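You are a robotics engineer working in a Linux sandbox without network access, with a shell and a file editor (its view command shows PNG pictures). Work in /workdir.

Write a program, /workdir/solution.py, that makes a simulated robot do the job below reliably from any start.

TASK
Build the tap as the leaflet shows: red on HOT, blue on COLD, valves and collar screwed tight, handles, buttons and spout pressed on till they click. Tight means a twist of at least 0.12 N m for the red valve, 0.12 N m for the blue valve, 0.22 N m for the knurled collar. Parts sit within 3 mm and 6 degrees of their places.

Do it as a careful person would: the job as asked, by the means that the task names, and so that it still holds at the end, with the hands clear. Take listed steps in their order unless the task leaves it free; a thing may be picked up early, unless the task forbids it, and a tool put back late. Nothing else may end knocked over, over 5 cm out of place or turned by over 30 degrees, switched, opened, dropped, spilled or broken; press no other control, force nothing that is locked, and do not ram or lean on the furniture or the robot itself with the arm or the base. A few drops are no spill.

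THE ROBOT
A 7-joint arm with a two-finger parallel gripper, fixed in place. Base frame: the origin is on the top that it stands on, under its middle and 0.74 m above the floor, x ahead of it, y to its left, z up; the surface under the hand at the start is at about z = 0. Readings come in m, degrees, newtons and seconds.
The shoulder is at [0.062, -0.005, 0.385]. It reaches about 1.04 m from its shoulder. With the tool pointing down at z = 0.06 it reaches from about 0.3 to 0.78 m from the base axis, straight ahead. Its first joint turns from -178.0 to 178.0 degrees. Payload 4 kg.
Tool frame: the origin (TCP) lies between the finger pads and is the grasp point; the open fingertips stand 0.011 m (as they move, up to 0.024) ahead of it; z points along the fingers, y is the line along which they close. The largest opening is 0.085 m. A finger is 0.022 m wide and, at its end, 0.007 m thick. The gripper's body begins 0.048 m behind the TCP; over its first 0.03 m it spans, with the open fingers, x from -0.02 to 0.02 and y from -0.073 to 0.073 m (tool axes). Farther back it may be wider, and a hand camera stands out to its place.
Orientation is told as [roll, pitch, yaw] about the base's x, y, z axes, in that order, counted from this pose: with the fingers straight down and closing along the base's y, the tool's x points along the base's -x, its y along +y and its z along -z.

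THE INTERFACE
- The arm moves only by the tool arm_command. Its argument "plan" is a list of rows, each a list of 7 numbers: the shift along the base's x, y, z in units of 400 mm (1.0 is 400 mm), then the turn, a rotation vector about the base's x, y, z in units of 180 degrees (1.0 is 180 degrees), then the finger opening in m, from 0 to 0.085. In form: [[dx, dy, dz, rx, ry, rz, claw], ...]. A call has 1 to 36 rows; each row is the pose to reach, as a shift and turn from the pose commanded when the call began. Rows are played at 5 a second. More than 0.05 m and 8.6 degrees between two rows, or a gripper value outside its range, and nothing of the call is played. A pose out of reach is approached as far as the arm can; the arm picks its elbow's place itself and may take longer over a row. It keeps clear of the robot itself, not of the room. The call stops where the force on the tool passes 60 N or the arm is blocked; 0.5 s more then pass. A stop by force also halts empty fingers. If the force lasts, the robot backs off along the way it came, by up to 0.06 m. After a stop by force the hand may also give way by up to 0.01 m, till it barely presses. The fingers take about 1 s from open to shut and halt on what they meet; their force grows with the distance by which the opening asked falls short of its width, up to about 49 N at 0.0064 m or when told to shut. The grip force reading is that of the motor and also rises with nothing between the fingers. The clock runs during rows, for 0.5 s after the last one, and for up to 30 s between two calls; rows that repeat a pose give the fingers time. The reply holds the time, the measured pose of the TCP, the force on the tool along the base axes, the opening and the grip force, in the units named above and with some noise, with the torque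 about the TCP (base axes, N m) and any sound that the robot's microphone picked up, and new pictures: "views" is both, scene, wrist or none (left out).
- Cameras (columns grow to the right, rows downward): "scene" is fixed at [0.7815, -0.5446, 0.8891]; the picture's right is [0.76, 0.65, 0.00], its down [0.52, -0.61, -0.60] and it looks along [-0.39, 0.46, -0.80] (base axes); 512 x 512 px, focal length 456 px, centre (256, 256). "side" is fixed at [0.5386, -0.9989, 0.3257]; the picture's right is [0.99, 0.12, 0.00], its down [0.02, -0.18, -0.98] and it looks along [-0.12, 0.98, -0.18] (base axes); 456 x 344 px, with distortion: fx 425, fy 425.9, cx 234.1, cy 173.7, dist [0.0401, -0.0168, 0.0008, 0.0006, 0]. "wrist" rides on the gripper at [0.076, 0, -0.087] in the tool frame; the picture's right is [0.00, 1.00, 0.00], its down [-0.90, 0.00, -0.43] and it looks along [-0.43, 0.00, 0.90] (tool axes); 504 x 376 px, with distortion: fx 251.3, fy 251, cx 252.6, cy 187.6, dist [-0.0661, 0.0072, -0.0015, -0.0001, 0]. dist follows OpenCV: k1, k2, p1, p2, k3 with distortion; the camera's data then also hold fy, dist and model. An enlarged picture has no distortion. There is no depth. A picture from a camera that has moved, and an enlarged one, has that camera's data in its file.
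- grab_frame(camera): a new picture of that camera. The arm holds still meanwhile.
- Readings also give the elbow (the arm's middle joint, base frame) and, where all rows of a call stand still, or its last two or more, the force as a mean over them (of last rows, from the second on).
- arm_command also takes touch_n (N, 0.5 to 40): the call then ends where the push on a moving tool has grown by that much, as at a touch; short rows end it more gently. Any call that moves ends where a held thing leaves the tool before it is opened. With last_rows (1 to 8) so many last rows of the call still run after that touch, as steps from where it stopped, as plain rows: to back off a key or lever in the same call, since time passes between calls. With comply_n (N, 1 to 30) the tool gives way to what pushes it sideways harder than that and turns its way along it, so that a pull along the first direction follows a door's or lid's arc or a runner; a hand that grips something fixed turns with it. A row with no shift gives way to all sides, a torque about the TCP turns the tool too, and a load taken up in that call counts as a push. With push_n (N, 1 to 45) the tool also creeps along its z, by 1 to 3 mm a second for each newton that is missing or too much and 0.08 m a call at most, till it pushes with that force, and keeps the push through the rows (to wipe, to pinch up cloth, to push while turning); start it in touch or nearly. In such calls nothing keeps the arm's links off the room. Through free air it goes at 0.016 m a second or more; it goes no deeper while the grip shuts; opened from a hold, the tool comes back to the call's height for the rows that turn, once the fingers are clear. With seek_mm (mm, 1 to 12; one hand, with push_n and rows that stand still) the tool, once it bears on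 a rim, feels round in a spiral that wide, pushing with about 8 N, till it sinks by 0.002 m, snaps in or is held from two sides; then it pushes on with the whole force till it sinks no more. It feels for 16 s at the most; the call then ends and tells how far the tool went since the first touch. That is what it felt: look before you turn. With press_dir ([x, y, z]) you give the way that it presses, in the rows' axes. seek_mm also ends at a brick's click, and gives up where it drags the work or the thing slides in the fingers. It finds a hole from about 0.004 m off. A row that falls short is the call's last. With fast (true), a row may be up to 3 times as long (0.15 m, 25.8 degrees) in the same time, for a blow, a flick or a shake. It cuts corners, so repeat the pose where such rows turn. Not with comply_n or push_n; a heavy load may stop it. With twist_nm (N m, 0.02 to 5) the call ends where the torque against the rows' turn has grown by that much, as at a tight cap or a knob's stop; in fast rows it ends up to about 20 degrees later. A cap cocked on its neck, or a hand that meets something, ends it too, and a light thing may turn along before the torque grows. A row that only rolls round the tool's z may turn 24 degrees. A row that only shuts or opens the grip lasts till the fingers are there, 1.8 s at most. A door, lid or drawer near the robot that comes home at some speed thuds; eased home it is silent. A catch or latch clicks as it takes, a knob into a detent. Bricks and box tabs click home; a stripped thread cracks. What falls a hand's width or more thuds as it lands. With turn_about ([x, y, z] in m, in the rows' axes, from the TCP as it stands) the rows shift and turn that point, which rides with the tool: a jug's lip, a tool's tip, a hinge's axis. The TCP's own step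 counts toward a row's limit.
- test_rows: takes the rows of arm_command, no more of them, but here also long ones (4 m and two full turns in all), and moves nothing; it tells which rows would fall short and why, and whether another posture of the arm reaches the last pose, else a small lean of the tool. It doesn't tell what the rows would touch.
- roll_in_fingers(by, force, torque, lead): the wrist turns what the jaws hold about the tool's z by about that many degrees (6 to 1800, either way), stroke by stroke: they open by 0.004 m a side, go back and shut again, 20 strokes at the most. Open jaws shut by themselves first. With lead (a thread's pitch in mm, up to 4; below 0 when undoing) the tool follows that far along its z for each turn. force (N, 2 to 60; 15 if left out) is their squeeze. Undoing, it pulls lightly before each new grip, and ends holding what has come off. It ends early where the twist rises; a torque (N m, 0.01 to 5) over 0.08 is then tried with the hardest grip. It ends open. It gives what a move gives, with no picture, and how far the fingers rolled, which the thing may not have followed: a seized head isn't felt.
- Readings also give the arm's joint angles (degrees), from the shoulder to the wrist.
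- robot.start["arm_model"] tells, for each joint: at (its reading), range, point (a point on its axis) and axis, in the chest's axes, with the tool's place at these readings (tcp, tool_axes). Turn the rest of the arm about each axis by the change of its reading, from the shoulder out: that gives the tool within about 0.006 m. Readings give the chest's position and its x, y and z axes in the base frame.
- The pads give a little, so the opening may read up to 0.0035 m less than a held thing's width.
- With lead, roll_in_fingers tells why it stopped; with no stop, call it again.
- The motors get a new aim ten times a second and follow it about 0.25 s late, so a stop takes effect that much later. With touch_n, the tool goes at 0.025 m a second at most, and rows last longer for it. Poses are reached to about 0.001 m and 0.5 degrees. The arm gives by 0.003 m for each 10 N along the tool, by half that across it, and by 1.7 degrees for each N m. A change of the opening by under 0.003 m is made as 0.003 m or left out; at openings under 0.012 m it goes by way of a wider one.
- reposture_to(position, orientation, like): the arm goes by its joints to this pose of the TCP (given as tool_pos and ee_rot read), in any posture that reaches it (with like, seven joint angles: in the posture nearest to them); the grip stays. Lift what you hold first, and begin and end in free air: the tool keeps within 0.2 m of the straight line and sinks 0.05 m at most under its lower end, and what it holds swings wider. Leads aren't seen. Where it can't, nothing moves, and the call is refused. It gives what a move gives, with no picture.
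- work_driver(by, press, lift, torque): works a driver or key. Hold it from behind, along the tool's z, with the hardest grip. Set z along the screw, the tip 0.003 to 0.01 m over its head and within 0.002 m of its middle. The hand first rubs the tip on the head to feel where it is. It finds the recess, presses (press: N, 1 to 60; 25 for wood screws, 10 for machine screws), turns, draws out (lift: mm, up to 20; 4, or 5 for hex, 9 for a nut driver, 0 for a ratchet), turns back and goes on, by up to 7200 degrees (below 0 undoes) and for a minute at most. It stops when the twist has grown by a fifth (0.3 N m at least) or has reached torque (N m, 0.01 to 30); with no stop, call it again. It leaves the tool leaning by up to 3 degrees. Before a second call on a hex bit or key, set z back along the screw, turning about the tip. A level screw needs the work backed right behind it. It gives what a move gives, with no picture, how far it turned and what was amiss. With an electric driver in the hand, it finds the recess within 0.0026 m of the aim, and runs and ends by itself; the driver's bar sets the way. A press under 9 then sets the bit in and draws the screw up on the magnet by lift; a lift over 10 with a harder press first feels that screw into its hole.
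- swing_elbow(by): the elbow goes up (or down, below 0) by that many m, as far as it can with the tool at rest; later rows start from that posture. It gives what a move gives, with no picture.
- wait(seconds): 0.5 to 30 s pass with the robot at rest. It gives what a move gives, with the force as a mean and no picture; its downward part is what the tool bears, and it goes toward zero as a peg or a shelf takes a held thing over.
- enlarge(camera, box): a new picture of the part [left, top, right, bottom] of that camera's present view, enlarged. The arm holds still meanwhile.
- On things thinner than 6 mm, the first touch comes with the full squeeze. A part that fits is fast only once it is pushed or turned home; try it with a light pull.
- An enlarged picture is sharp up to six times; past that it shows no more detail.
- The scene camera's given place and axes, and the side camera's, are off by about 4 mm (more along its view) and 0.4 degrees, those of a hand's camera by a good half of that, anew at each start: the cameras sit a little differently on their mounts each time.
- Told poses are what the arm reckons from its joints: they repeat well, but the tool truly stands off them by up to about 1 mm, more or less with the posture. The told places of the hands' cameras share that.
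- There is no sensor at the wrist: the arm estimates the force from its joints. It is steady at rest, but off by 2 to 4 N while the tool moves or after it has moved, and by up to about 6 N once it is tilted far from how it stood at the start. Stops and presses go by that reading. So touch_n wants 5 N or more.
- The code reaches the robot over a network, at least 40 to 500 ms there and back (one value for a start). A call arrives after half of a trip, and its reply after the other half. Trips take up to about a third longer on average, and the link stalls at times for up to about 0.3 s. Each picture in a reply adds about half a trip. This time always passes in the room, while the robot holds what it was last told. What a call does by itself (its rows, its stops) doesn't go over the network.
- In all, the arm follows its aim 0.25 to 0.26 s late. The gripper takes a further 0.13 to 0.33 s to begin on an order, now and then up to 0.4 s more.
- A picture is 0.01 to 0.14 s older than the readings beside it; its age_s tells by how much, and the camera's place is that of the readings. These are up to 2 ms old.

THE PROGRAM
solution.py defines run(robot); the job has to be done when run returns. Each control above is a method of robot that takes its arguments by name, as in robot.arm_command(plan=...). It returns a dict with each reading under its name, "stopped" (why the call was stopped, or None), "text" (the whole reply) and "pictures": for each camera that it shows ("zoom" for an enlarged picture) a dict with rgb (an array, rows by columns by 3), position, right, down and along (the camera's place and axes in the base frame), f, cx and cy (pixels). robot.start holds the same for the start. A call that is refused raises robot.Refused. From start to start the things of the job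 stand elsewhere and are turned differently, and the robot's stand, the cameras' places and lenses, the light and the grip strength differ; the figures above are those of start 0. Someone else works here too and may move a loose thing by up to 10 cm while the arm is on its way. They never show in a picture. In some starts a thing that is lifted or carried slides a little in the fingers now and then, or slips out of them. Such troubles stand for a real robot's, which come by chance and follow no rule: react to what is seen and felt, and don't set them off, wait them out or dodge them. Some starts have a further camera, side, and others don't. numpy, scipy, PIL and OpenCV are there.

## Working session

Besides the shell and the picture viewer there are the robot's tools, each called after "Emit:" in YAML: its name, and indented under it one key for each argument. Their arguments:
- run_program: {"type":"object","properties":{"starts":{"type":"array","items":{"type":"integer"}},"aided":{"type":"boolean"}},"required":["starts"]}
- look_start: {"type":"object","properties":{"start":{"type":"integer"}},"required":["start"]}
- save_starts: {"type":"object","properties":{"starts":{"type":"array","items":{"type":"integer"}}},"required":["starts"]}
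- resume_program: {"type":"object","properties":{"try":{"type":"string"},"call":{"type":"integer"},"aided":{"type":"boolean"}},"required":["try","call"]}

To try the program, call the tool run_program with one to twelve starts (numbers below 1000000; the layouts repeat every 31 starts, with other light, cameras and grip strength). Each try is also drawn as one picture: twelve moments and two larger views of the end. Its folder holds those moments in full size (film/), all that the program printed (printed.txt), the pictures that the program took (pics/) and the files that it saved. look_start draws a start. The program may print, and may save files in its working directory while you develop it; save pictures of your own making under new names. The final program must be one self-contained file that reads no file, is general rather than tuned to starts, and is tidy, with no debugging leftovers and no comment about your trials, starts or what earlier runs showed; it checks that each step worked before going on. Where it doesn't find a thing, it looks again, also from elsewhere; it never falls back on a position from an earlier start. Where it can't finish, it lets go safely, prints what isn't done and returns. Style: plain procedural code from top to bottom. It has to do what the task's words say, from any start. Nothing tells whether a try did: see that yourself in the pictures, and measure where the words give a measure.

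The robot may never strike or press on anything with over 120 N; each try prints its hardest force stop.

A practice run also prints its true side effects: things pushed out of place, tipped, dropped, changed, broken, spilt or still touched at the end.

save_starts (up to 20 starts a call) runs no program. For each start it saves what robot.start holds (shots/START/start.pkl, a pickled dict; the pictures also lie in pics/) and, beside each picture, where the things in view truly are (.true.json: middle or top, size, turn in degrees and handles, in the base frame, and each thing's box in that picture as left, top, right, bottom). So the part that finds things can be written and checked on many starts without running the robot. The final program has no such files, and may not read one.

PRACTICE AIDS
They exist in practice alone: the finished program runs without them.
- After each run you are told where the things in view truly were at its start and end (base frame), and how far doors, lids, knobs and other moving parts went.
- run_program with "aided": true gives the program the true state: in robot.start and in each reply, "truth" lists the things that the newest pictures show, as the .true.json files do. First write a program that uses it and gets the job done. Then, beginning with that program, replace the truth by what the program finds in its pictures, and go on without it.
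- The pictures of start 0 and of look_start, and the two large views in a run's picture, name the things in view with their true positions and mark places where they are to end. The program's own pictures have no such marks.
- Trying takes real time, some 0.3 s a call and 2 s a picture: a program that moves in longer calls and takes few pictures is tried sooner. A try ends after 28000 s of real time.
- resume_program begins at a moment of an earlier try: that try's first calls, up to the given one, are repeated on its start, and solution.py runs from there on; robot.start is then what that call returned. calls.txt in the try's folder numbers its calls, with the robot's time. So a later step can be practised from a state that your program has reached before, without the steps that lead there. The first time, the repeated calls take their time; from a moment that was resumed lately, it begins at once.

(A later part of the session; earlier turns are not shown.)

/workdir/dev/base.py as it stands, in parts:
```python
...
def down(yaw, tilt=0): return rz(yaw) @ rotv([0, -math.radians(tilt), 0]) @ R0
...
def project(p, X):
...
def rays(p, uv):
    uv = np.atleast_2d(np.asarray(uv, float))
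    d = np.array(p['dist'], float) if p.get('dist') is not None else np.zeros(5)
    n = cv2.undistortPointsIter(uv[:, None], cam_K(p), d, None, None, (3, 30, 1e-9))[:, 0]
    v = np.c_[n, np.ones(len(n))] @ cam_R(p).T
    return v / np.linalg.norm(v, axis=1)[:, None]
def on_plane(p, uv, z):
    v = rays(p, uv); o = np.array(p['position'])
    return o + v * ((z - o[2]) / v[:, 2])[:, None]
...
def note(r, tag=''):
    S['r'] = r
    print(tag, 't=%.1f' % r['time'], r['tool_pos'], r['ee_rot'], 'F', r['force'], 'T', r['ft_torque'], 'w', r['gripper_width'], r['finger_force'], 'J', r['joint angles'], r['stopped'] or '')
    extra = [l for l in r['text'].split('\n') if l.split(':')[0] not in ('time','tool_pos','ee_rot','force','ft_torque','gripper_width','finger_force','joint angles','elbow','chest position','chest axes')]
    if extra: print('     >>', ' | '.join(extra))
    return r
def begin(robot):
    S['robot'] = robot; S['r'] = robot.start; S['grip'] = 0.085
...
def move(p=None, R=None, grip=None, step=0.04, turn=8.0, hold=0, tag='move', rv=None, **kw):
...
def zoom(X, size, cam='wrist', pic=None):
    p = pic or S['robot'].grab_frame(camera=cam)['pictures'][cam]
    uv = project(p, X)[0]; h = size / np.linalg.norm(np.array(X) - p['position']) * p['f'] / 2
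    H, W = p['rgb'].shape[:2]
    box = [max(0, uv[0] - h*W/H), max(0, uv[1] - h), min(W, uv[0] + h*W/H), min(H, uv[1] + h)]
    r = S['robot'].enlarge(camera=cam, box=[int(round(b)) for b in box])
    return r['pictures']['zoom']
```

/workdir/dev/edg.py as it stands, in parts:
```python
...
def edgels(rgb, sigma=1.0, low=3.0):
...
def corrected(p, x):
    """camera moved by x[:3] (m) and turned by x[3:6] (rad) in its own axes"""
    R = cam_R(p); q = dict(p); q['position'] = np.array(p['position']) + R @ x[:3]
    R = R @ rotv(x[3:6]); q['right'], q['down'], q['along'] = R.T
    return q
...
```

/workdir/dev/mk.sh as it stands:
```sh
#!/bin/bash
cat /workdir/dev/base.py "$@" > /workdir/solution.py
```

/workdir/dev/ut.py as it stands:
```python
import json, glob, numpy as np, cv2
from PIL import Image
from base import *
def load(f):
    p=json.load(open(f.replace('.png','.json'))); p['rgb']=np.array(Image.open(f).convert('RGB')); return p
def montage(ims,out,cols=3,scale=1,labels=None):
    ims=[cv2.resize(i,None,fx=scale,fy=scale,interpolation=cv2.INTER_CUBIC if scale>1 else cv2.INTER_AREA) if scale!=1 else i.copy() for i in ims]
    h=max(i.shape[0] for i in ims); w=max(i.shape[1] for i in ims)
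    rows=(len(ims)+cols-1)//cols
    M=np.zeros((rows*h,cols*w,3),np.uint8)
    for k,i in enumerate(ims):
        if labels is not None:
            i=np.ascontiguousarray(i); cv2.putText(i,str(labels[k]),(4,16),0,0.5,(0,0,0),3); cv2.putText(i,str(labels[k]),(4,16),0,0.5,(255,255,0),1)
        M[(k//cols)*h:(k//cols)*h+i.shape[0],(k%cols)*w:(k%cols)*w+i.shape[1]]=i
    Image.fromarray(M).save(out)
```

View /tmp/a.png

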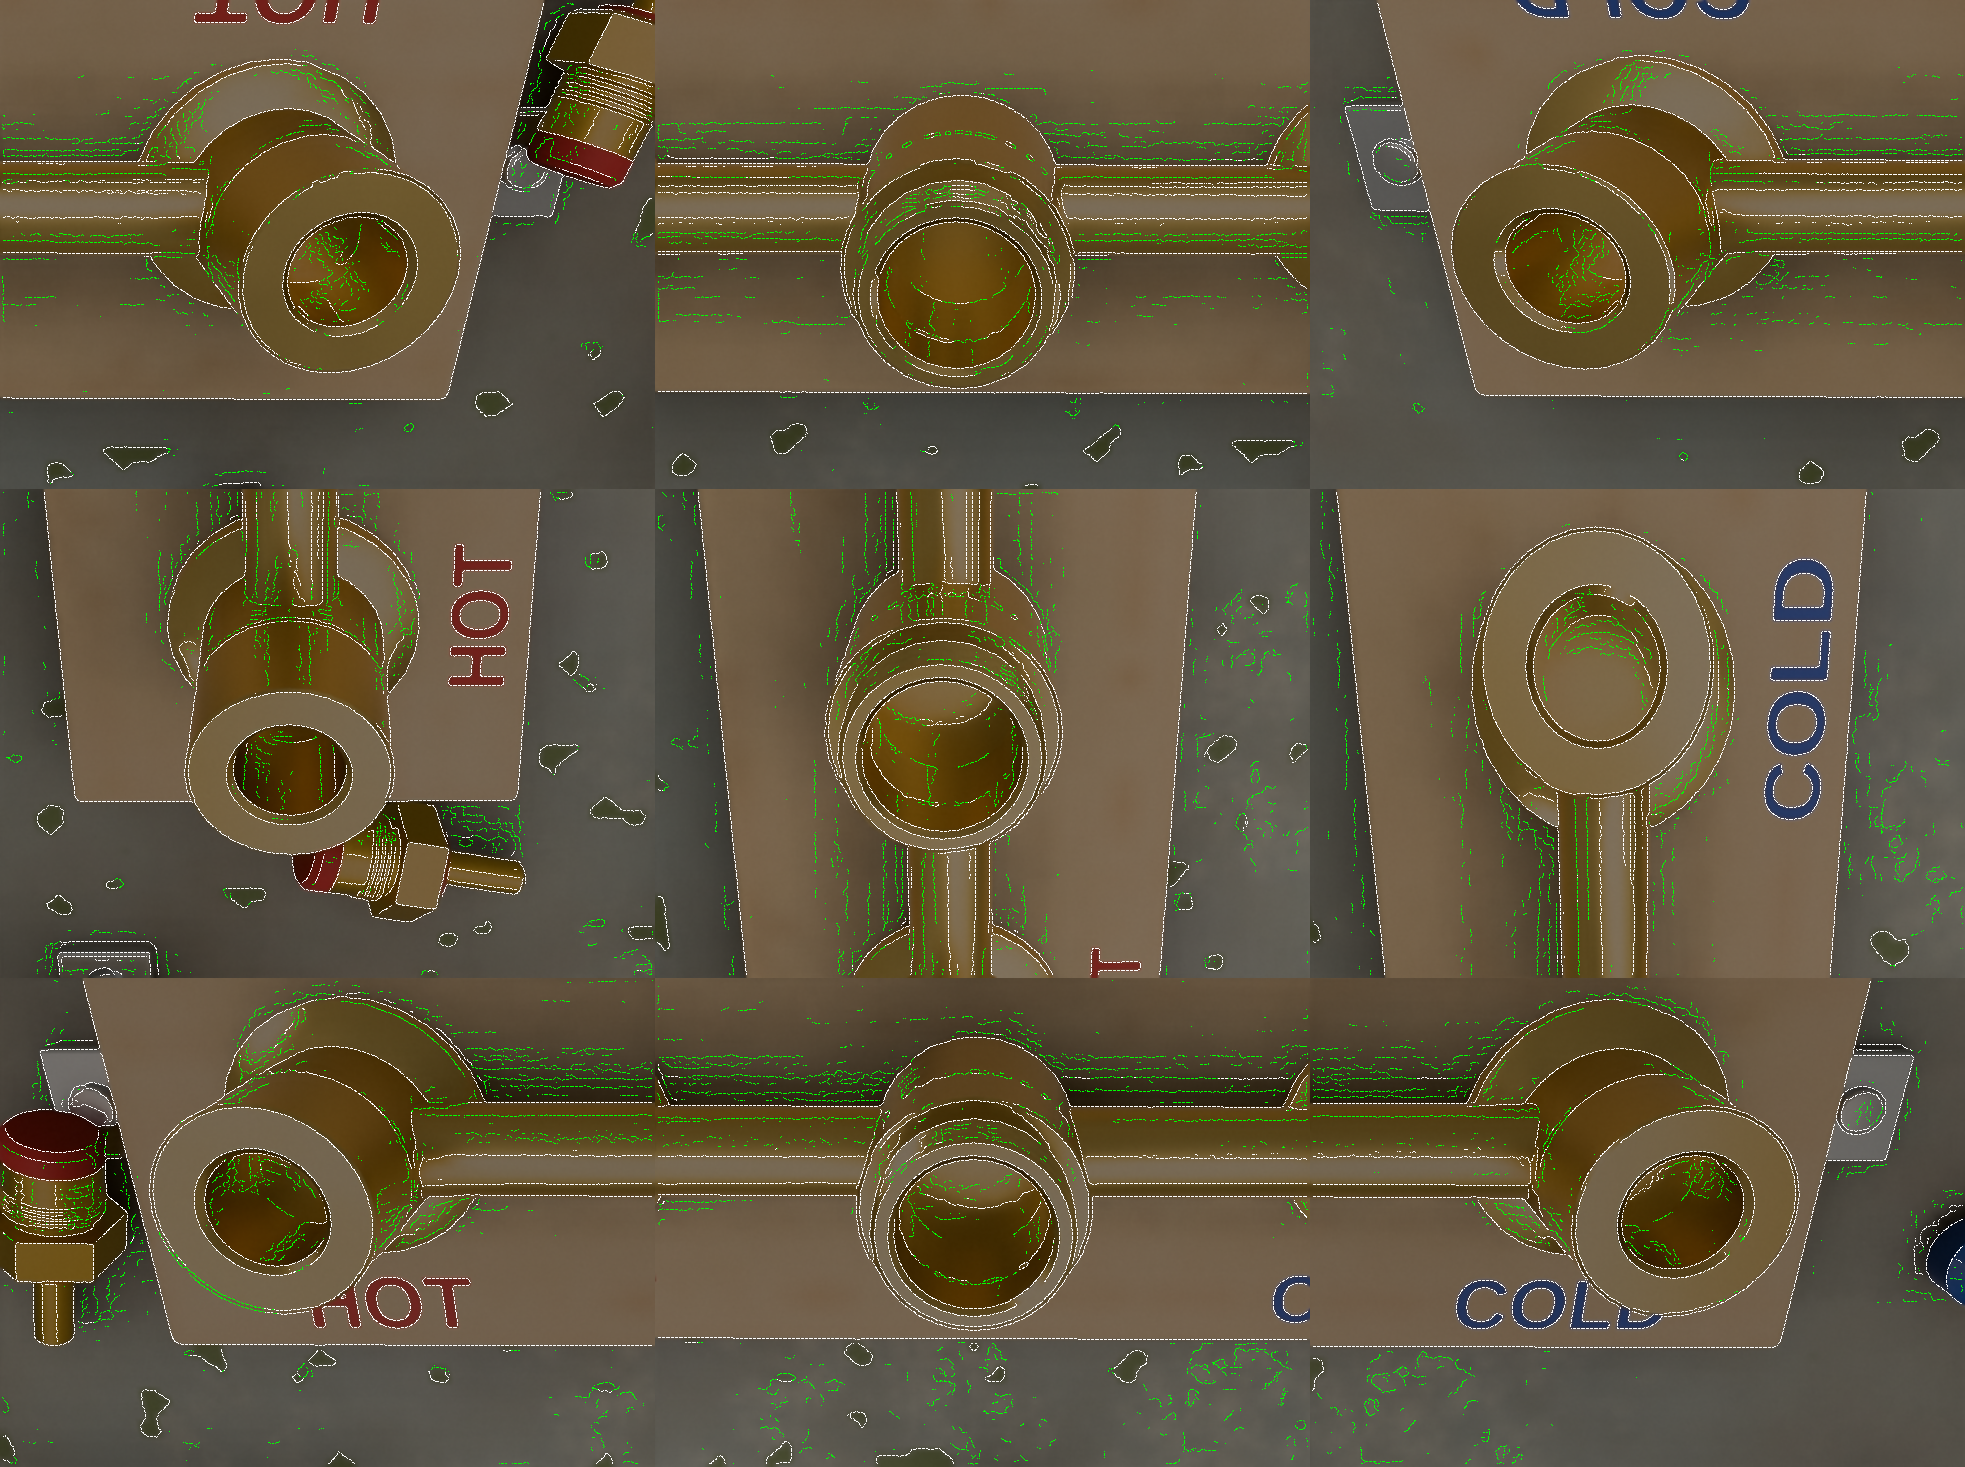

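View /tmp/b.png

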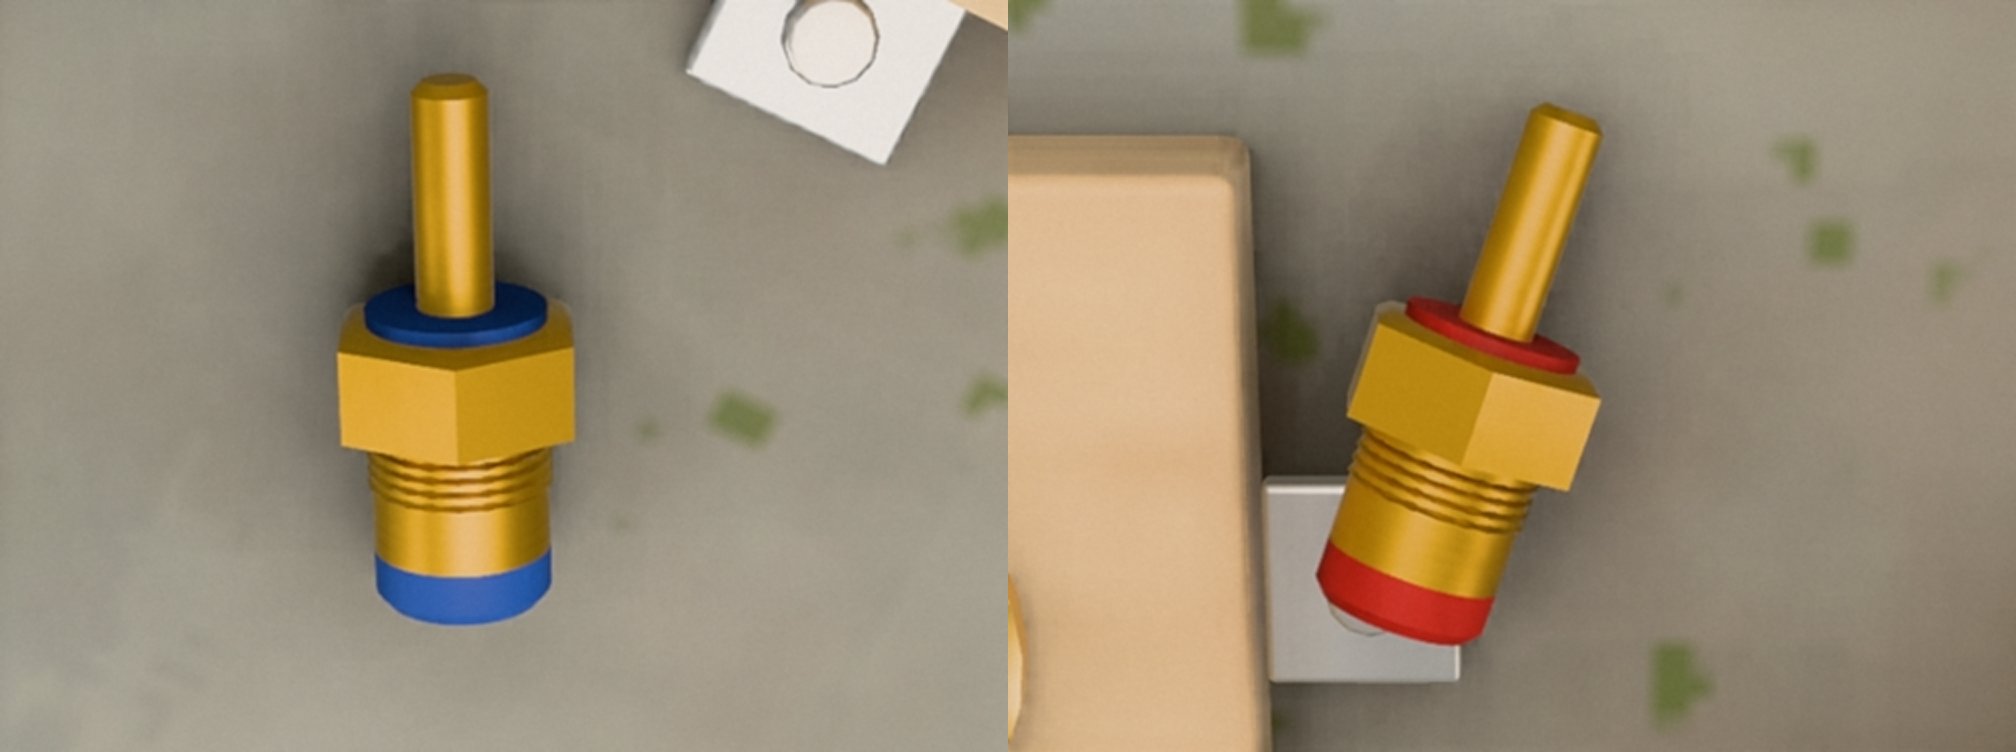

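```bash
cd /workdir/dev && cat > ba0.py <<'EOF'
from ut import *
from edg import *
fs=sorted(glob.glob('../runs/003_start0/pics/*zoom*.png'))[6:]
P=[load(f) for f in fs]
E=[edgels(p['rgb'],low=8) for p in P]
px=[(350,270),(958-655,300),(1563-1310,267),(289,772-489),(944-655,762-489),(1597-1310,662-489),(263,1208-978),(974-655,1235-978),(1684-1310,1210-978)]
px=[np.array(p)/1.3 for p in px]
# per picture: concentric fit, radial histogram
import itertools
cs=[]
for i,(p,(e,n,m)) in enumerate(zip(P,E)):
    z=0.0766 if i%3==1 else 0.0618
    X=on_plane(p,e,z)[:,:2]; c0=on_plane(p,px[i],z)[0,:2]
    X2=on_plane(p,e+np.c_[-n[:,1],n[:,0]],z)[:,:2]; T=X2-X; T/=np.linalg.norm(T,axis=1)[:,None]
    best=None
    for d in itertools.product(np.arange(-1.5e-3,1.5e-3,0.5e-4),repeat=2):
        v=X-c0-d; r=np.linalg.norm(v,axis=1); ok=(np.abs((v*T).sum(1))<0.15*r)&(r<0.0195)
        h=np.histogram(r[ok],np.arange(0.005,0.02,1e-4))[0].astype(float); h=np.convolve(h,[1,2,1],'same')
        s=(h**2).sum()
        if best is None or s>best[0]: best=(s,c0+d,h)
    h=best[2]; pk=[(round(5.05+0.1*k,2),int(h[k])) for k in range(1,len(h)-1) if h[k]>h[k-1] and h[k]>=h[k+1] and h[k]>100]
    print(i,best[1].round(5),pk)
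    cs.append(project(p,[*best[1],z])[0])
def res(x):
    out=[]
    for i,p in enumerate(P):
        q=corrected(p,x[:6]); k=i%3-1
        X=np.array([x[6]+k*x[9]*np.cos(x[8]),x[7]+k*x[9]*np.sin(x[8]),x[10] if k else x[11]])
        out+=list(project(q,X)[0]-cs[i])
    return np.r_[out,x[:3]/0.0025*0.5,x[3:6]/0.0045*0.5]
s=least_squares(res,[0,0,0,0,0,0,.504,-.061,-np.pi/4,.095,.062,.077],x_scale=1e-3)
print(s.x.round(5),np.degrees(s.x[8]),s.fun.round(1))
np.save('cal0.npy',s.x[:6])
EOF
python3 ba0.py
```

```text
0 [0.43943 0.00272] [(10.05, 149), (10.75, 134), (11.65, 243), (12.05, 146), (18.75, 333), (19.45, 765)]
1 [ 0.5054  -0.06499] [(13.65, 661), (14.45, 249), (17.05, 108), (17.75, 345)]
2 [ 0.57311 -0.13125] [(10.05, 134), (10.85, 157), (11.55, 205), (12.25, 145), (18.55, 138), (19.45, 798)]
3 [0.43853 0.00751] [(11.75, 496), (18.95, 685)]
4 [ 0.50592 -0.06004] [(13.35, 174), (13.65, 121), (14.05, 193), (14.75, 712), (16.95, 784), (17.75, 142)]
5 [ 0.57251 -0.12665] [(10.55, 358), (11.85, 724), (18.95, 998), (19.45, 183)]
6 [0.4338  0.00615] [(11.75, 535), (18.95, 651), (19.45, 196)]
7 [ 0.50141 -0.06048] [(13.35, 216), (14.05, 209), (14.75, 677), (16.95, 649), (17.65, 244)]
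8 [ 0.56796 -0.12834] [(9.85, 117), (10.95, 108), (11.85, 418), (18.85, 550), (19.45, 337)]
[ 3.8700e-03 -3.3600e-03 -5.9000e-04 -2.7000e-04 -2.1100e-03 -3.5100e-03
  5.0370e-01 -6.2550e-02 -7.8312e-01  9.7810e-02  5.4460e-02  6.7470e-02] -44.869585635682135 [ 0.6  0.5 -1.   1.4 -0.6  0.3  1.2  0.   0.9 -0.9  0.8  0.   0.2 -0.4
 -0.9 -0.6 -1.1 -0.4  0.8 -0.7 -0.1 -0.  -0.2 -0.4]
```

```bash
cd /workdir/dev && cat > e3.py <<'EOF'
CAM=np.array([0.076,0,-0.087])
def run(robot):
    begin(robot)
    t0=time.time()
    C=np.array([0.5044,-0.0615,0.06]); u=np.array([1,-1,0])/math.sqrt(2)
    move([0.5,-0.1,0.27], rv=np.array([0,0,math.radians(90)]),views='none')
    for d,yaw,tilt in [((0,0,0.1),90,0),((0.03,-0.05,0.16),90,0),((-0.04,0.05,0.2),90,0),((0,0,0.08),50,30),((0,0,0.12),45,-20),((0,0,0.1),135,0),((0,-0.04,0.18),180,0),((0,0,0.1),180,0),((0,0,0.1),225,0),((0,0,0.1),225,-20),((-0.02,-0.04,0.2),270,0),((0,0,0.1),300,0)]:
        move(C+d,down(yaw,tilt),views='none')
        r=move(C+d,down(yaw,tilt),hold=1,views='wrist')
        p=r['pictures']['wrist']
        for k in (-1,0,1):
            zoom(C+k*0.095*u-[0,0,0.0],0.075,pic=p)
    move(C+[0,0,0.1],down(225),grip=0,hold=3,views='none')
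    v=np.array([1,1,0])/math.sqrt(2)
    for X in [C+0.095*u+0.016*v, C-0.095*u+0.016*v, C+0.05*u-0.03*v, C-0.11*v]:
        move([*X[:2],0.15],views='none')
        move([*X[:2],0.10],views='none',hold=1)
        r=move([*X[:2],0.01],step=0.003,touch_n=5,views='none',tag='touch')
        note(robot.wait(seconds=0.5),'wait')
        move([*X[:2],0.15],views='none')
    print('real',time.time()-t0)
EOF
./mk.sh e3.py
```

```text
(no output)
```

Emit:
run_program:
  starts: [0]

```text
start 0: the program ran to its end; ended at 111 s after 82 calls; force stops 0; side effects: none; picture: runs/005_start0/film.png
truly, at the start (base frame, m): valve shroud middle [0.418, -0.153, 0.01], turned -159.0 degrees; valve shroud middle [0.288, -0.113, 0.01], turned -117.0 degrees; white spout liner middle [0.334, -0.201, 0.016], turned -24.0 degrees; red valve middle [0.366, 0.033, 0.012], turned -64.0 degrees; red cross handle middle [0.722, -0.199, 0.011], turned 116.0 degrees; red index button middle [0.493, 0.077, 0.008], turned -177.0 degrees; blue valve middle [0.319, 0.221, 0.012], turned 71.0 degrees; blue cross handle middle [0.528, -0.276, 0.011], turned 23.0 degrees; blue index button middle [0.61, -0.218, 0.008], turned -176.0 degrees; knurled collar middle [0.63, -0.271, 0.012], turned -135.0 degrees; swan neck spout middle [0.323, 0.111, 0.081], turned -45.0 degrees; leaflet middle [0.738, 0.111, 0.133], turned -33.0 degrees
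truly, at the end (base frame, m): valve shroud middle [0.418, -0.153, 0.01], turned -159.0 degrees; valve shroud middle [0.288, -0.113, 0.01], turned -117.0 degrees; white spout liner middle [0.334, -0.201, 0.016], turned -24.0 degrees; red valve middle [0.366, 0.033, 0.012], turned -64.0 degrees; red cross handle middle [0.722, -0.199, 0.011], turned 116.0 degrees; red index button middle [0.493, 0.077, 0.008], turned -177.0 degrees; blue valve middle [0.319, 0.221, 0.012], turned 71.0 degrees; blue cross handle middle [0.528, -0.276, 0.011], turned 23.0 degrees; blue index button middle [0.61, -0.218, 0.008], turned -176.0 degrees; knurled collar middle [0.63, -0.271, 0.012], turned -135.0 degrees; swan neck spout middle [0.323, 0.111, 0.081], turned -45.0 degrees; leaflet middle [0.738, 0.111, 0.133], turned -33.0 degrees
9.3 J [-22.3, 47.5, -12.1, 100.5, 16.1, 34.0, 45.6] 
     >> joints allow a turn about the tool's z of: [290.0, -170.0]
touch t=96.2 [0.5173, -0.118, 0.044] [-0.3, -0.2, -135.0] F [0.5, -0.4, 2.0] T [0.06, 0.13, 0.08] w 0.0 39.2 J [-21.1, 54.0, -9.9, 100.7, 17.6, 27.2, 44.4] stopped in row 21: the force on the tool changed by as much as was asked; the commanded pose now lies on the row's line, as far along as the tool got
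     >> joints allow a turn about the tool's z of: [290.0, -170.0] | stopped in row 21: the force on the tool changed by as much as was asked; the commanded pose now lies on the row's line, as far along as the tool got
wait t=97.6 [0.5176, -0.118, 0.044] [-0.2, -0.1, -135.1] F [-1.7, -2.0, 1.8] T [0.07, 0.02, 0.03] w 0.0 39.0 J [-21.0, 54.0, -9.8, 100.7, 17.6, 27.1, 44.3] 
     >> mean force: [-0.77, -1.29, 1.82]
move t=99.2 [0.5189, -0.1178, 0.1501] [-0.2, -0.1, -135.0] F [2.7, 0.3, -0.8] T [-0.06, 0.34, 0.01] w 0.0 39.2 J [-23.7, 42.1, -14.2, 99.3, 14.6, 40.7, 46.8] 
     >> joints allow a turn about the tool's z of: [290.0, -170.0]
move t=100.7 [0.4262, -0.14, 0.1504] [-0.1, 0.0, -135.0] F [1.5, -0.9, 1.6] T [0.25, -0.03, 0.06] w 0.0 39.3 J [-31.3, 35.4, -14.3, 115.6, 16.0, 31.0, 50.7] 
     >> joints allow a turn about the tool's z of: [300.0, -170.0]
move t=102.3 [0.4268, -0.1384, 0.0993] [-0.3, -0.2, -135.0] F [-0.1, 0.8, 1.8] T [-0.01, -0.11, 0.05] w 0.0 39.3 J [-28.4, 42.1, -10.7, 116.7, 18.6, 23.1, 48.3] 
     >> joints allow a turn about the tool's z of: [310.0, -170.0]
touch t=107.4 [0.4267, -0.1394, 0.044] [-0.3, -0.2, -135.0] F [1.2, -1.4, 0.8] T [0.34, -0.08, 0.19] w 0.0 39.2 J [-25.7, 49.8, -6.7, 116.7, 20.5, 14.9, 46.5] stopped in row 21: the force on the tool changed by as much as was asked; the commanded pose now lies on the row's line, as far along as the tool got
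     >> joints allow a turn about the tool's z of: [310.0, -180.0] | stopped in row 21: the force on the tool changed by as much as was asked; the commanded pose now lies on the row's line, as far along as the tool got
wait t=108.8 [0.4266, -0.1394, 0.044] [-0.3, -0.2, -135.0] F [1.2, -1.4, 0.8] T [0.35, -0.04, 0.18] w 0.0 39.0 J [-25.7, 49.8, -6.7, 116.7, 20.5, 14.9, 46.5] 
     >> mean force: [1.15, -1.3, 1.18]
move t=110.3 [0.4265, -0.1395, 0.1507] [-0.1, -0.2, -135.0] F [0.2, 0.2, -2.0] T [0.14, -0.21, 0.22] w 0.0 39.1 J [-31.4, 35.4, -14.6, 115.5, 16.6, 31.2, 50.1] 
     >> joints allow a turn about the tool's z of: [300.0, -170.0]
real 85.42697787284851
```

```bash
cd /workdir/dev && grep -v '>>' ../runs/005_start0/printed.txt | cut -c1-220
```

```text
move t=3.2 [0.4995, -0.1002, 0.2693] [0.2, -0.1, 90.1] F [1.8, 0.8, 0.7] T [-0.04, 0.17, 0.09] w 0.0853 0.1 J [1.9, 28.2, 21.8, 97.9, -12.2, 56.5, -65.5] 
move t=4.7 [0.5053, -0.0614, 0.1603] [-0.2, 0.0, 89.9] F [0.3, -0.9, 0.6] T [0.36, -0.14, 0.33] w 0.0853 0.2 J [4.1, 38.2, 18.0, 105.3, -17.7, 39.1, -65.9] 
move t=6.0 [0.5044, -0.0621, 0.16] [-0.3, -0.1, 89.9] F [0.6, -1.4, 1.7] T [0.38, -0.11, 0.28] w 0.0853 0.0 J [3.9, 38.1, 17.9, 105.6, -17.8, 38.8, -65.7] 
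move t=9.5 [0.5341, -0.1113, 0.2212] [0.1, 0.2, 89.9] F [1.1, 0.1, -2.8] T [0.06, 0.03, 0.14] w 0.0853 0.0 J [-0.1, 36.0, 20.5, 94.3, -14.8, 52.4, -63.9] 
move t=10.9 [0.5348, -0.1115, 0.2192] [0.3, 0.0, 90.3] F [-0.1, 0.3, -0.3] T [-0.04, -0.2, 0.15] w 0.0853 0.0 J [-0.4, 36.4, 20.3, 94.0, -14.9, 52.6, -63.5] 
move t=14.7 [0.464, -0.0106, 0.2598] [-0.3, 0.2, 90.2] F [1.4, -2.0, -0.9] T [0.33, 0.07, 0.1] w 0.0853 0.0 J [14.7, 23.4, 22.1, 108.1, -11.0, 50.3, -77.1] 
move t=16.1 [0.4645, -0.0122, 0.2597] [0.3, -0.3, 89.6] F [1.3, -0.1, -2.2] T [0.08, 0.09, 0.04] w 0.0853 0.0 J [14.0, 23.8, 22.0, 107.5, -11.6, 51.2, -76.7] 
move t=20.4 [0.5041, -0.0611, 0.1403] [0.1, -30.0, 49.9] F [0.4, -0.7, 0.1] T [0.15, -0.14, 0.14] w 0.0853 0.0 J [-27.6, 41.1, 0.2, 118.1, -67.0, 32.3, -40.8] 
move t=21.7 [0.5042, -0.0613, 0.1395] [0.0, -30.1, 50.0] F [1.0, -1.0, 1.0] T [0.12, -0.1, 0.24] w 0.0853 0.1 J [-27.7, 41.2, 0.1, 118.1, -67.2, 32.1, -40.5] 
move t=26.3 [0.5048, -0.0618, 0.1809] [-0.3, 20.0, 45.1] F [1.9, -2.3, -0.7] T [0.51, 0.16, -0.04] w 0.0853 0.0 J [30.0, 52.4, 50.7, 91.2, -23.6, 64.2, -111.0] 
move t=27.6 [0.5049, -0.0618, 0.1794] [0.3, 20.0, 45.4] F [1.9, -1.8, 0.1] T [0.41, 0.03, -0.02] w 0.0853 0.1 J [29.5, 52.6, 50.3, 90.8, -23.7, 64.7, -110.7] 
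move t=33.1 [0.5038, -0.0612, 0.1604] [0.2, 0.0, 135.1] F [-0.2, -0.8, -1.1] T [0.18, -0.15, 0.1] w 0.0853 0.0 J [1.7, 37.9, 14.2, 105.1, -13.7, 38.8, -24.5] 
move t=34.5 [0.5046, -0.0618, 0.1595] [0.1, 0.0, 134.9] F [1.6, -1.2, 0.0] T [0.24, 0.07, 0.12] w 0.0853 0.0 J [1.5, 38.0, 14.2, 105.0, -13.8, 38.7, -24.6] 
move t=38.6 [0.5042, -0.1011, 0.2409] [-0.2, 0.5, 180.0] F [0.9, 0.6, -0.2] T [-0.03, 0.05, -0.07] w 0.0853 0.0 J [-11.3, 29.9, 2.8, 99.5, -2.2, 50.3, 15.0] 
move t=39.9 [0.5044, -0.1015, 0.2393] [-0.2, -0.3, 179.8] F [0.0, 0.9, -0.6] T [-0.06, -0.11, 0.02] w 0.0853 0.0 J [-11.2, 30.5, 2.9, 98.7, -2.1, 51.2, 14.8] 
move t=43.5 [0.5047, -0.0613, 0.1602] [0.1, -0.1, 179.8] F [2.1, -1.1, 0.6] T [0.22, 0.22, 0.11] w 0.0853 0.0 J [-6.1, 37.5, 2.7, 104.7, -2.4, 37.9, 10.0] 
move t=44.8 [0.5047, -0.0613, 0.1601] [0.0, 0.0, -179.7] F [1.5, -1.5, -0.4] T [0.25, 0.14, 0.12] w 0.0853 0.1 J [-6.4, 37.5, 2.4, 104.8, -2.4, 37.8, 10.5] 
move t=48.9 [0.5038, -0.0618, 0.1597] [-0.2, 0.0, -134.9] F [-0.5, -1.4, -0.4] T [0.34, -0.17, 0.15] w 0.0853 0.1 J [-15.1, 38.3, -10.2, 104.4, 10.0, 38.3, 44.2] 
move t=50.2 [0.5047, -0.0615, 0.1605] [0.3, 0.0, -135.0] F [0.1, -0.9, -0.3] T [0.29, -0.08, 0.15] w 0.0853 0.0 J [-14.5, 38.1, -9.8, 104.6, 10.2, 37.9, 43.7] 
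move t=53.9 [0.5044, -0.0619, 0.16] [0.1, 19.9, -134.9] F [-0.7, -0.3, -0.5] T [0.09, -0.16, 0.38] w 0.0853 0.1 J [-40.7, 39.6, -29.1, 115.3, 1.0, 19.7, 63.1] 
move t=55.2 [0.5042, -0.0616, 0.1597] [0.0, 19.9, -135.0] F [-0.7, 0.0, 0.0] T [0.02, -0.17, 0.36] w 0.0853 0.1 J [-40.8, 39.7, -29.2, 115.3, 1.0, 19.8, 63.1] 
move t=59.7 [0.4842, -0.1012, 0.2602] [0.1, 0.3, -90.2] F [2.3, -1.2, -0.5] T [0.27, 0.21, 0.16] w 0.0853 0.2 J [-36.1, 30.6, -32.7, 100.3, 19.2, 54.8, 85.6] 
move t=61.0 [0.4849, -0.1022, 0.2602] [-0.4, 0.1, -90.4] F [1.6, 1.1, -0.3] T [0.02, 0.13, 0.19] w 0.0853 0.2 J [-35.7, 30.8, -32.4, 99.9, 19.4, 55.4, 85.2] 
move t=65.0 [0.5039, -0.0604, 0.1593] [-0.1, 0.0, -59.5] F [1.4, -1.3, 0.6] T [0.26, -0.15, 0.29] w 0.0853 0.1 J [-29.7, 43.0, -33.7, 103.9, 33.4, 43.5, 98.6] 
move t=66.4 [0.5045, -0.0613, 0.1605] [0.4, 0.1, -60.2] F [0.2, -0.5, -0.5] T [0.05, -0.33, 0.23] w 0.0853 0.1 J [-30.3, 42.8, -33.8, 104.1, 33.2, 43.0, 98.5] 
move t=72.0 [0.5045, -0.0625, 0.1599] [-0.3, -0.2, -135.0] F [2.2, 0.9, 0.1] T [-0.01, 0.36, 0.13] w 0.0 40.1 J [-17.3, 38.8, -13.6, 104.0, 13.5, 39.1, 41.0] 
move t=73.5 [0.583, -0.1173, 0.1489] [-0.5, -0.2, -135.0] F [1.2, -0.2, 0.1] T [0.08, 0.13, -0.04] w 0.0 39.0 J [-20.8, 48.2, -13.8, 85.2, 13.5, 48.8, 47.4] 
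move t=75.0 [0.5829, -0.1176, 0.1011] [-0.3, -0.2, -135.0] F [0.4, -0.7, 0.1] T [0.33, 0.02, 0.02] w 0.0 39.4 J [-20.0, 52.6, -12.5, 86.7, 14.6, 42.7, 46.5] 
touch t=77.0 [0.5829, -0.117, 0.0942] [-0.3, -0.2, -135.0] F [0.6, -0.1, 0.8] T [0.26, 0.16, -0.05] w 0.0 39.6 J [-19.9, 53.3, -12.3, 86.7, 14.8, 42.0, 46.3] stopped in row 4: the force on the tool changed by as much as 
wait t=78.4 [0.5831, -0.1171, 0.0942] [-0.3, -0.2, -135.0] F [1.0, -0.2, 0.1] T [0.3, 0.15, -0.05] w 0.0 39.6 J [-19.9, 53.3, -12.3, 86.7, 14.8, 41.9, 46.3] 
move t=79.8 [0.5816, -0.1174, 0.1502] [-0.2, -0.1, -135.0] F [2.2, -0.6, -1.8] T [0.29, 0.02, 0.06] w 0.0 39.2 J [-20.8, 47.8, -13.7, 85.9, 13.6, 48.3, 47.3] 
move t=81.9 [0.4496, 0.0169, 0.1502] [-0.2, -0.2, -135.0] F [0.3, -0.3, 1.5] T [0.16, -0.26, 0.14] w 0.0 39.9 J [-6.3, 35.0, -12.0, 116.0, 13.5, 30.6, 29.8] 
move t=83.4 [0.4477, 0.0166, 0.0995] [-0.3, -0.2, -135.0] F [0.0, -1.5, 1.5] T [0.29, -0.04, -0.03] w 0.0 39.9 J [-4.2, 41.7, -9.0, 117.5, 15.6, 22.3, 28.0] 
touch t=85.2 [0.4488, 0.0177, 0.0941] [-0.3, -0.1, -135.0] F [0.6, -1.6, 2.2] T [0.45, 0.05, 0.04] w 0.0 39.3 J [-3.9, 42.5, -8.7, 117.4, 15.8, 21.5, 27.7] stopped in row 4: the force on the tool changed by as much as wa
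wait t=86.6 [0.4486, 0.0174, 0.0941] [-0.3, -0.2, -135.0] F [0.7, -2.2, 1.8] T [0.42, 0.05, 0.02] w 0.0 39.4 J [-3.9, 42.5, -8.7, 117.4, 15.8, 21.5, 27.7] 
move t=88.0 [0.4478, 0.0164, 0.1498] [-0.2, -0.1, -135.0] F [-0.9, -1.2, -2.0] T [0.34, -0.18, 0.11] w 0.0 39.1 J [-6.6, 34.9, -12.2, 116.3, 13.7, 30.3, 29.7] 
move t=89.7 [0.5197, -0.1188, 0.1499] [-0.5, -0.1, -135.0] F [1.4, 0.6, -0.2] T [0.02, 0.11, 0.07] w 0.0 39.3 J [-23.9, 42.3, -14.3, 98.9, 14.3, 41.0, 47.3] 
move t=91.2 [0.5183, -0.1173, 0.0999] [-0.3, -0.2, -135.0] F [1.2, -1.5, 0.2] T [0.36, -0.02, 0.25] w 0.0 39.3 J [-22.3, 47.5, -12.1, 100.5, 16.1, 34.0, 45.6] 
touch t=96.2 [0.5173, -0.118, 0.044] [-0.3, -0.2, -135.0] F [0.5, -0.4, 2.0] T [0.06, 0.13, 0.08] w 0.0 39.2 J [-21.1, 54.0, -9.9, 100.7, 17.6, 27.2, 44.4] stopped in row 21: the force on the tool changed by as much as w
wait t=97.6 [0.5176, -0.118, 0.044] [-0.2, -0.1, -135.1] F [-1.7, -2.0, 1.8] T [0.07, 0.02, 0.03] w 0.0 39.0 J [-21.0, 54.0, -9.8, 100.7, 17.6, 27.1, 44.3] 
move t=99.2 [0.5189, -0.1178, 0.1501] [-0.2, -0.1, -135.0] F [2.7, 0.3, -0.8] T [-0.06, 0.34, 0.01] w 0.0 39.2 J [-23.7, 42.1, -14.2, 99.3, 14.6, 40.7, 46.8] 
move t=100.7 [0.4262, -0.14, 0.1504] [-0.1, 0.0, -135.0] F [1.5, -0.9, 1.6] T [0.25, -0.03, 0.06] w 0.0 39.3 J [-31.3, 35.4, -14.3, 115.6, 16.0, 31.0, 50.7] 
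move t=102.3 [0.4268, -0.1384, 0.0993] [-0.3, -0.2, -135.0] F [-0.1, 0.8, 1.8] T [-0.01, -0.11, 0.05] w 0.0 39.3 J [-28.4, 42.1, -10.7, 116.7, 18.6, 23.1, 48.3] 
touch t=107.4 [0.4267, -0.1394, 0.044] [-0.3, -0.2, -135.0] F [1.2, -1.4, 0.8] T [0.34, -0.08, 0.19] w 0.0 39.2 J [-25.7, 49.8, -6.7, 116.7, 20.5, 14.9, 46.5] stopped in row 21: the force on the tool changed by as much a
wait t=108.8 [0.4266, -0.1394, 0.044] [-0.3, -0.2, -135.0] F [1.2, -1.4, 0.8] T [0.35, -0.04, 0.18] w 0.0 39.0 J [-25.7, 49.8, -6.7, 116.7, 20.5, 14.9, 46.5] 
move t=110.3 [0.4265, -0.1395, 0.1507] [-0.1, -0.2, -135.0] F [0.2, 0.2, -2.0] T [0.14, -0.21, 0.22] w 0.0 39.1 J [-31.4, 35.4, -14.6, 115.5, 16.6, 31.2, 50.1] 
real 85.42697787284851
```

```bash
cd /workdir/dev && cat > ba1.py <<'EOF'
from ut import *
from edg import *
import itertools
fs=sorted(glob.glob('../runs/005_start0/pics/*zoom*.png'))
P=[load(f) for f in fs]
E=[edgels(p['rgb'],low=6) for p in P]
C=np.array([0.5044,-0.0615]); u=np.array([1,-1])/math.sqrt(2)
def centre(p,e,n,c0,z,radii,span,step):
    X=on_plane(p,e,z)[:,:2]
    X2=on_plane(p,e+np.c_[-n[:,1],n[:,0]],z)[:,:2]; T=X2-X; T/=np.linalg.norm(T,axis=1)[:,None]
    N=np.c_[-T[:,1],T[:,0]]
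    V=np.concatenate([X+s*r*N for r in radii for s in (1,-1)])-c0
    g=np.arange(-span,span,step)
    H=np.histogram2d(V[:,0],V[:,1],[g,g])[0]; H=cv2.GaussianBlur(H,(0,0),0.0005/step)
    i,j=np.unravel_index(H.argmax(),H.shape); c=c0+[g[i]+step/2,g[j]+step/2]
    return c,X,T
x=np.array([0,0,0,0,0,0,.5044,-.0615,-np.pi/4,.090,.070,.083])
for it in range(3):
    cs=[]
    for i,(p,(e,n,m)) in enumerate(zip(P,E)):
        k=i%3-1; z=x[10] if k else x[11]; q=corrected(p,x[:6])
        c0=np.array([x[6]+k*x[9]*np.cos(x[8]),x[7]+k*x[9]*np.sin(x[8])])
        c,X,T=centre(q,e,n,c0,z,[0.0112,0.018] if k else [0.014,0.0162],0.012 if it==0 else 0.002,1e-4)
        best=None
        near=np.linalg.norm(X-c,axis=1)<0.02; X=X[near];T=T[near]
        for d in itertools.product(np.arange(-4e-4,4.1e-4,0.5e-4),repeat=2):
            v=X-c-d; r=np.linalg.norm(v,axis=1); ok=(np.abs((v*T).sum(1))<0.15*r)
            h=np.histogram(r[ok],np.arange(0.005,0.02,1e-4))[0].astype(float); h=np.convolve(h,[1,2,1],'same')
            s=(h**2).sum()
            if best is None or s>best[0]: best=(s,c+d,h)
        h=best[2]; pk=[(round(5.05+0.1*k,2),int(h[k])) for k in range(1,len(h)-1) if h[k]>h[k-1] and h[k]>=h[k+1] and h[k]>150]
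        if it==2: print(i,((best[1]-c0)*1000).round(2),pk)
        cs.append(project(q,[*best[1],z])[0])
    def res(x):
        out=[]
        for i,p in enumerate(P):
            q=corrected(p,x[:6]); k=i%3-1
            X=np.array([x[6]+k*x[9]*np.cos(x[8]),x[7]+k*x[9]*np.sin(x[8]),x[10] if k else x[11]])
            out+=list(project(q,X)[0]-cs[i])
        return np.r_[out,x[:3]/0.0025*0.5,x[3:6]/0.0045*0.5]
    s=least_squares(res,x,x_scale=1e-3,loss='soft_l1'); x=s.x
    print(s.x.round(5),np.degrees(s.x[8]),s.fun.std())
np.save('cal0.npy',s.x[:6])
EOF
python3 ba1.py
```

```text
[ 2.7900e-03  9.2000e-04  3.6700e-03 -2.2800e-03  3.1000e-04 -2.7000e-03
  5.0368e-01 -6.2600e-02 -7.8366e-01  9.0010e-02  6.9620e-02  8.1690e-02] -44.90044543280353 0.8230470516572074
[ 2.8400e-03  9.5000e-04  3.6400e-03 -2.2400e-03  1.0000e-04 -2.7400e-03
  5.0368e-01 -6.2620e-02 -7.8370e-01  8.9990e-02  6.9720e-02  8.1750e-02] -44.90282430227921 0.853168119952172
0 [ 0.1 -0.1] [(11.15, 419), (17.95, 476), (18.75, 264)]
1 [0. 0.] [(12.75, 222), (13.55, 222), (14.25, 625), (16.25, 541), (16.55, 212), (16.85, 204)]
2 [0.05 0.  ] [(9.75, 220), (10.35, 211), (11.15, 430), (17.95, 961), (18.45, 922)]
3 [ 0.3 -0.3] [(11.15, 372), (17.85, 498), (18.75, 289)]
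4 [ 0.1 -0.1] [(12.65, 200), (13.55, 184), (14.15, 672), (16.25, 725), (16.55, 155), (17.15, 188)]
5 [ 0.   -0.05] [(9.75, 214), (10.25, 206), (11.25, 434), (17.85, 787), (18.45, 695)]
6 [ 0.1  -0.15] [(9.75, 172), (10.25, 186), (11.25, 588), (17.85, 999), (18.45, 605)]
7 [ 0.05 -0.05] [(13.25, 395), (14.25, 865), (16.25, 1046), (16.95, 341), (17.55, 297), (18.25, 208)]
8 [0.15 0.05] [(9.65, 235), (10.35, 208), (11.25, 572), (17.95, 1368), (18.45, 1087)]
9 [-0.3  -0.05] [(11.15, 509), (17.85, 855), (18.95, 261)]
10 [-0.35  0.15] [(14.25, 613), (16.25, 598), (17.15, 239)]
11 [-0.05  0.1 ] [(11.25, 530), (17.95, 839), (19.05, 307)]
12 [-0.05 -0.25] [(9.55, 177), (11.15, 491), (17.85, 1037), (18.35, 679)]
13 [-0.2  -0.05] [(13.15, 399), (14.15, 628), (16.25, 717), (17.15, 367)]
14 [-0.3  0.1] [(9.65, 154), (10.35, 190), (11.15, 349), (17.85, 619), (18.45, 879)]
15 [-0.15  0.25] [(11.15, 645), (17.95, 984), (18.85, 193)]
16 [-0.2  0.3] [(12.75, 212), (13.55, 209), (14.15, 871), (16.25, 952), (17.15, 165)]
17 [-0.25  0.25] [(10.05, 506), (11.25, 840), (17.95, 1218), (18.45, 956)]
18 [-0.1 -0.1] [(11.15, 625), (17.95, 850), (18.45, 309)]
19 [-0.1 -0.1] [(12.85, 251), (13.45, 297), (14.15, 848), (16.25, 984), (16.85, 179), (17.15, 211)]
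20 [-0.15  0.  ] [(10.05, 296), (11.15, 613), (17.95, 1178), (18.45, 532)]
21 [0.15 0.25] [(11.15, 672), (17.95, 856)]
22 [0.1 0.2] [(12.75, 221), (13.55, 235), (14.15, 869), (16.25, 880), (16.75, 276)]
23 [0.15 0.2 ] [(9.65, 177), (10.35, 220), (11.15, 649), (17.95, 1237), (18.45, 667)]
24 [-0.05  0.15] [(11.15, 547), (17.95, 837), (18.45, 236)]
25 [-0.1  0. ] [(12.75, 229), (13.55, 240), (14.15, 728), (16.25, 889), (16.85, 226)]
26 [-0.05  0.1 ] [(9.45, 167), (10.95, 278), (11.45, 209), (17.85, 467), (18.45, 864)]
27 [ 0.05 -0.05] [(10.55, 156), (11.15, 527), (17.95, 909), (18.45, 432)]
28 [ 0.  -0.1] [(12.95, 347), (13.35, 249), (14.25, 822), (16.25, 981), (16.85, 380)]
29 [ 0.1 -0.2] [(10.45, 158), (11.15, 457), (17.95, 737), (18.45, 419)]
30 [0.2  0.05] [(9.85, 213), (10.15, 287), (11.25, 766), (17.95, 1333), (18.45, 732)]
31 [ 0.2  -0.05] [(13.35, 398), (14.25, 925), (16.25, 1014), (16.95, 413), (17.45, 254), (18.05, 274)]
32 [ 0.3 -0.2] [(10.45, 166), (11.25, 446), (17.95, 959), (18.45, 726)]
33 [-0.05  0.1 ] [(10.15, 284), (11.25, 822), (17.95, 1229), (18.45, 843)]
34 [ 0.05 -0.1 ] [(12.85, 192), (13.55, 264), (14.25, 755), (16.25, 803), (16.85, 236), (17.15, 168)]
35 [ 0.2  -0.35] [(11.25, 576), (17.95, 851), (18.95, 237)]
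[ 2.8100e-03  9.5000e-04  3.6200e-03 -2.2500e-03  2.5000e-04 -2.8000e-03
  5.0368e-01 -6.2610e-02 -7.8356e-01  9.0010e-02  6.9650e-02  8.1750e-02] -44.894780781859446 0.8372518341848787
```

```bash
cd /workdir/dev && cat > prof.py <<'EOF'
from ut import *
from edg import *
from scipy.optimize import minimize
cal=np.load('cal0.npy')
def votes(P,E,c,rmax,z0,z1,res=1e-4):
    zs=np.arange(z0,z1,res); H=np.zeros((len(P),len(zs),int(rmax/res)))
    for k,(p,(v,v2)) in enumerate(zip(P,E)):
        o=np.array(p['position'])
        t=(zs[:,None]-o[2])/v[None,:,2]; X=o[:2]+t[...,None]*v[None,:,:2]-c
        T=v2[:,:2]/v2[:,2:]-v[:,:2]/v[:,2:]; T/=np.linalg.norm(T,axis=1)[:,None]
        r=np.linalg.norm(X,axis=2); ok=(np.abs((X*T).sum(2))<0.12*r)&(r<rmax-res)
        zi=np.broadcast_to(np.arange(len(zs))[:,None],r.shape)
        np.add.at(H[k],(zi[ok],(r[ok]/res).astype(int)),1)
        H[k]=cv2.GaussianBlur(H[k],(0,0),0.8)
    return H
def prep(fs,cal):
    P=[corrected(load(f),cal) for f in fs]; E=[]
    for p in P:
        e,n,m=edgels(p['rgb'],low=3); E.append((rays(p,e),rays(p,e+np.c_[-n[:,1],n[:,0]])))
    return P,E
if __name__=='__main__':
  outs=[]
  for name,ids,c in [('shroud',(6,8),(0.418,-0.153)),('liner',(11,14),(0.334,-0.201)),('handle',(19,22),(0.528,-0.276)),('button',(27,30),(0.61,-0.218)),('collar',(32,35),(0.63,-0.271))]:
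    P,E=prep(['../runs/004_start0/pics/%03d_zoom.png'%i for i in ids],cal)
    c=np.array(c)
    def f(d):
        H=votes(P,E,c+d*1e-3,0.024,-0.002,0.033,2e-4); return -(H.sum(0)**4).sum()**.25
    best=min(((f(np.array(d)),d) for d in [(a,b) for a in np.arange(-1.2,1.3,.3) for b in np.arange(-1.2,1.3,.3)]))
    s=minimize(f,best[1],method='Nelder-Mead',options=dict(xatol=0.02,fatol=1e9,initial_simplex=np.array(best[1])+[[0,0],[.2,0],[0,.2]]))
    H=votes(P,E,c+s.x*1e-3,0.024,-0.002,0.033); G=H.sum(0)
    mx=cv2.dilate(G,np.ones((5,5))); pk=np.argwhere((G==mx)&(G>G.max()*0.15))
    print(name,s.x.round(2),sorted([(round(j*0.1+.05,2),round(i*0.1-2,1),int(G[i,j])) for i,j in pk.tolist()],key=lambda t:-t[2])[:16])
    im=np.stack([H[0],H[1],H[1]],2); im=(np.clip(im/im.max(),0,1)**0.7*255).astype(np.uint8)[::-1]
    outs.append(im)
  montage(outs,'/tmp/a.png',5,1.7)
EOF
python3 prof.py
```

```text
shroud [1.48 1.06] [(16.95, 19.5, 280), (18.45, 13.4, 243), (17.45, 19.0, 228), (17.95, 17.1, 184), (18.55, 14.4, 172), (18.45, -0.2, 170), (17.45, 14.4, 168), (18.75, 15.3, 164), (18.35, 16.1, 159), (18.05, 14.1, 153), (18.25, 15.1, 144), (17.25, 13.4, 134), (17.55, 14.9, 131), (18.35, -1.0, 126), (17.65, 19.9, 114), (17.65, 15.5, 111)]
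liner [1.32 1.34] [(16.05, 30.0, 326), (10.75, 29.3, 229), (12.05, 30.5, 144), (15.95, 21.9, 118), (12.95, -0.2, 105), (16.85, 28.0, 90), (11.35, 27.9, 82), (12.75, -1.1, 73), (15.05, 32.3, 70), (11.45, 32.0, 69), (16.25, 23.7, 67), (11.25, -1.6, 66), (11.55, 27.3, 66), (11.15, 30.9, 63), (16.55, 32.6, 63), (18.25, 25.0, 58)]
handle [1.8  1.36] [(10.45, 21.5, 86), (10.95, 20.5, 76), (11.05, 21.0, 67), (6.85, 21.5, 65), (5.85, 20.5, 55), (11.15, 21.6, 53), (10.65, 19.4, 45), (11.05, 5.2, 44), (10.95, 4.5, 43), (11.15, 5.7, 40), (11.45, 19.1, 37), (6.25, 19.3, 36), (11.35, 22.5, 36), (11.65, 5.0, 35), (12.35, 16.7, 32), (10.25, 17.7, 31)]
button [1.29 1.11] [(9.55, 12.2, 263), (7.05, 14.7, 177), (9.55, 4.3, 116), (9.65, 4.8, 103), (10.65, 9.1, 78), (10.05, 6.5, 77), (9.25, 2.9, 75), (8.95, 9.5, 74), (3.75, 15.0, 68), (7.65, 17.3, 63), (9.05, 2.1, 56), (8.75, 0.6, 53), (10.45, 8.2, 50), (8.25, 11.1, 50), (8.35, 15.5, 50), (10.65, 4.9, 48)]
collar [1.44 1.09] [(21.35, 23.2, 362), (20.85, 24.2, 295), (21.45, 24.0, 277), (11.05, 23.0, 190), (12.25, 24.2, 185), (22.35, 21.0, 171), (21.65, 20.3, 161), (20.95, 18.5, 156), (21.15, 19.8, 155), (21.25, -0.2, 152), (10.95, 22.3, 152), (21.35, 19.0, 141), (20.65, 19.2, 141), (21.45, 19.3, 140), (22.65, 20.4, 134), (21.15, -1.3, 131)]
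```

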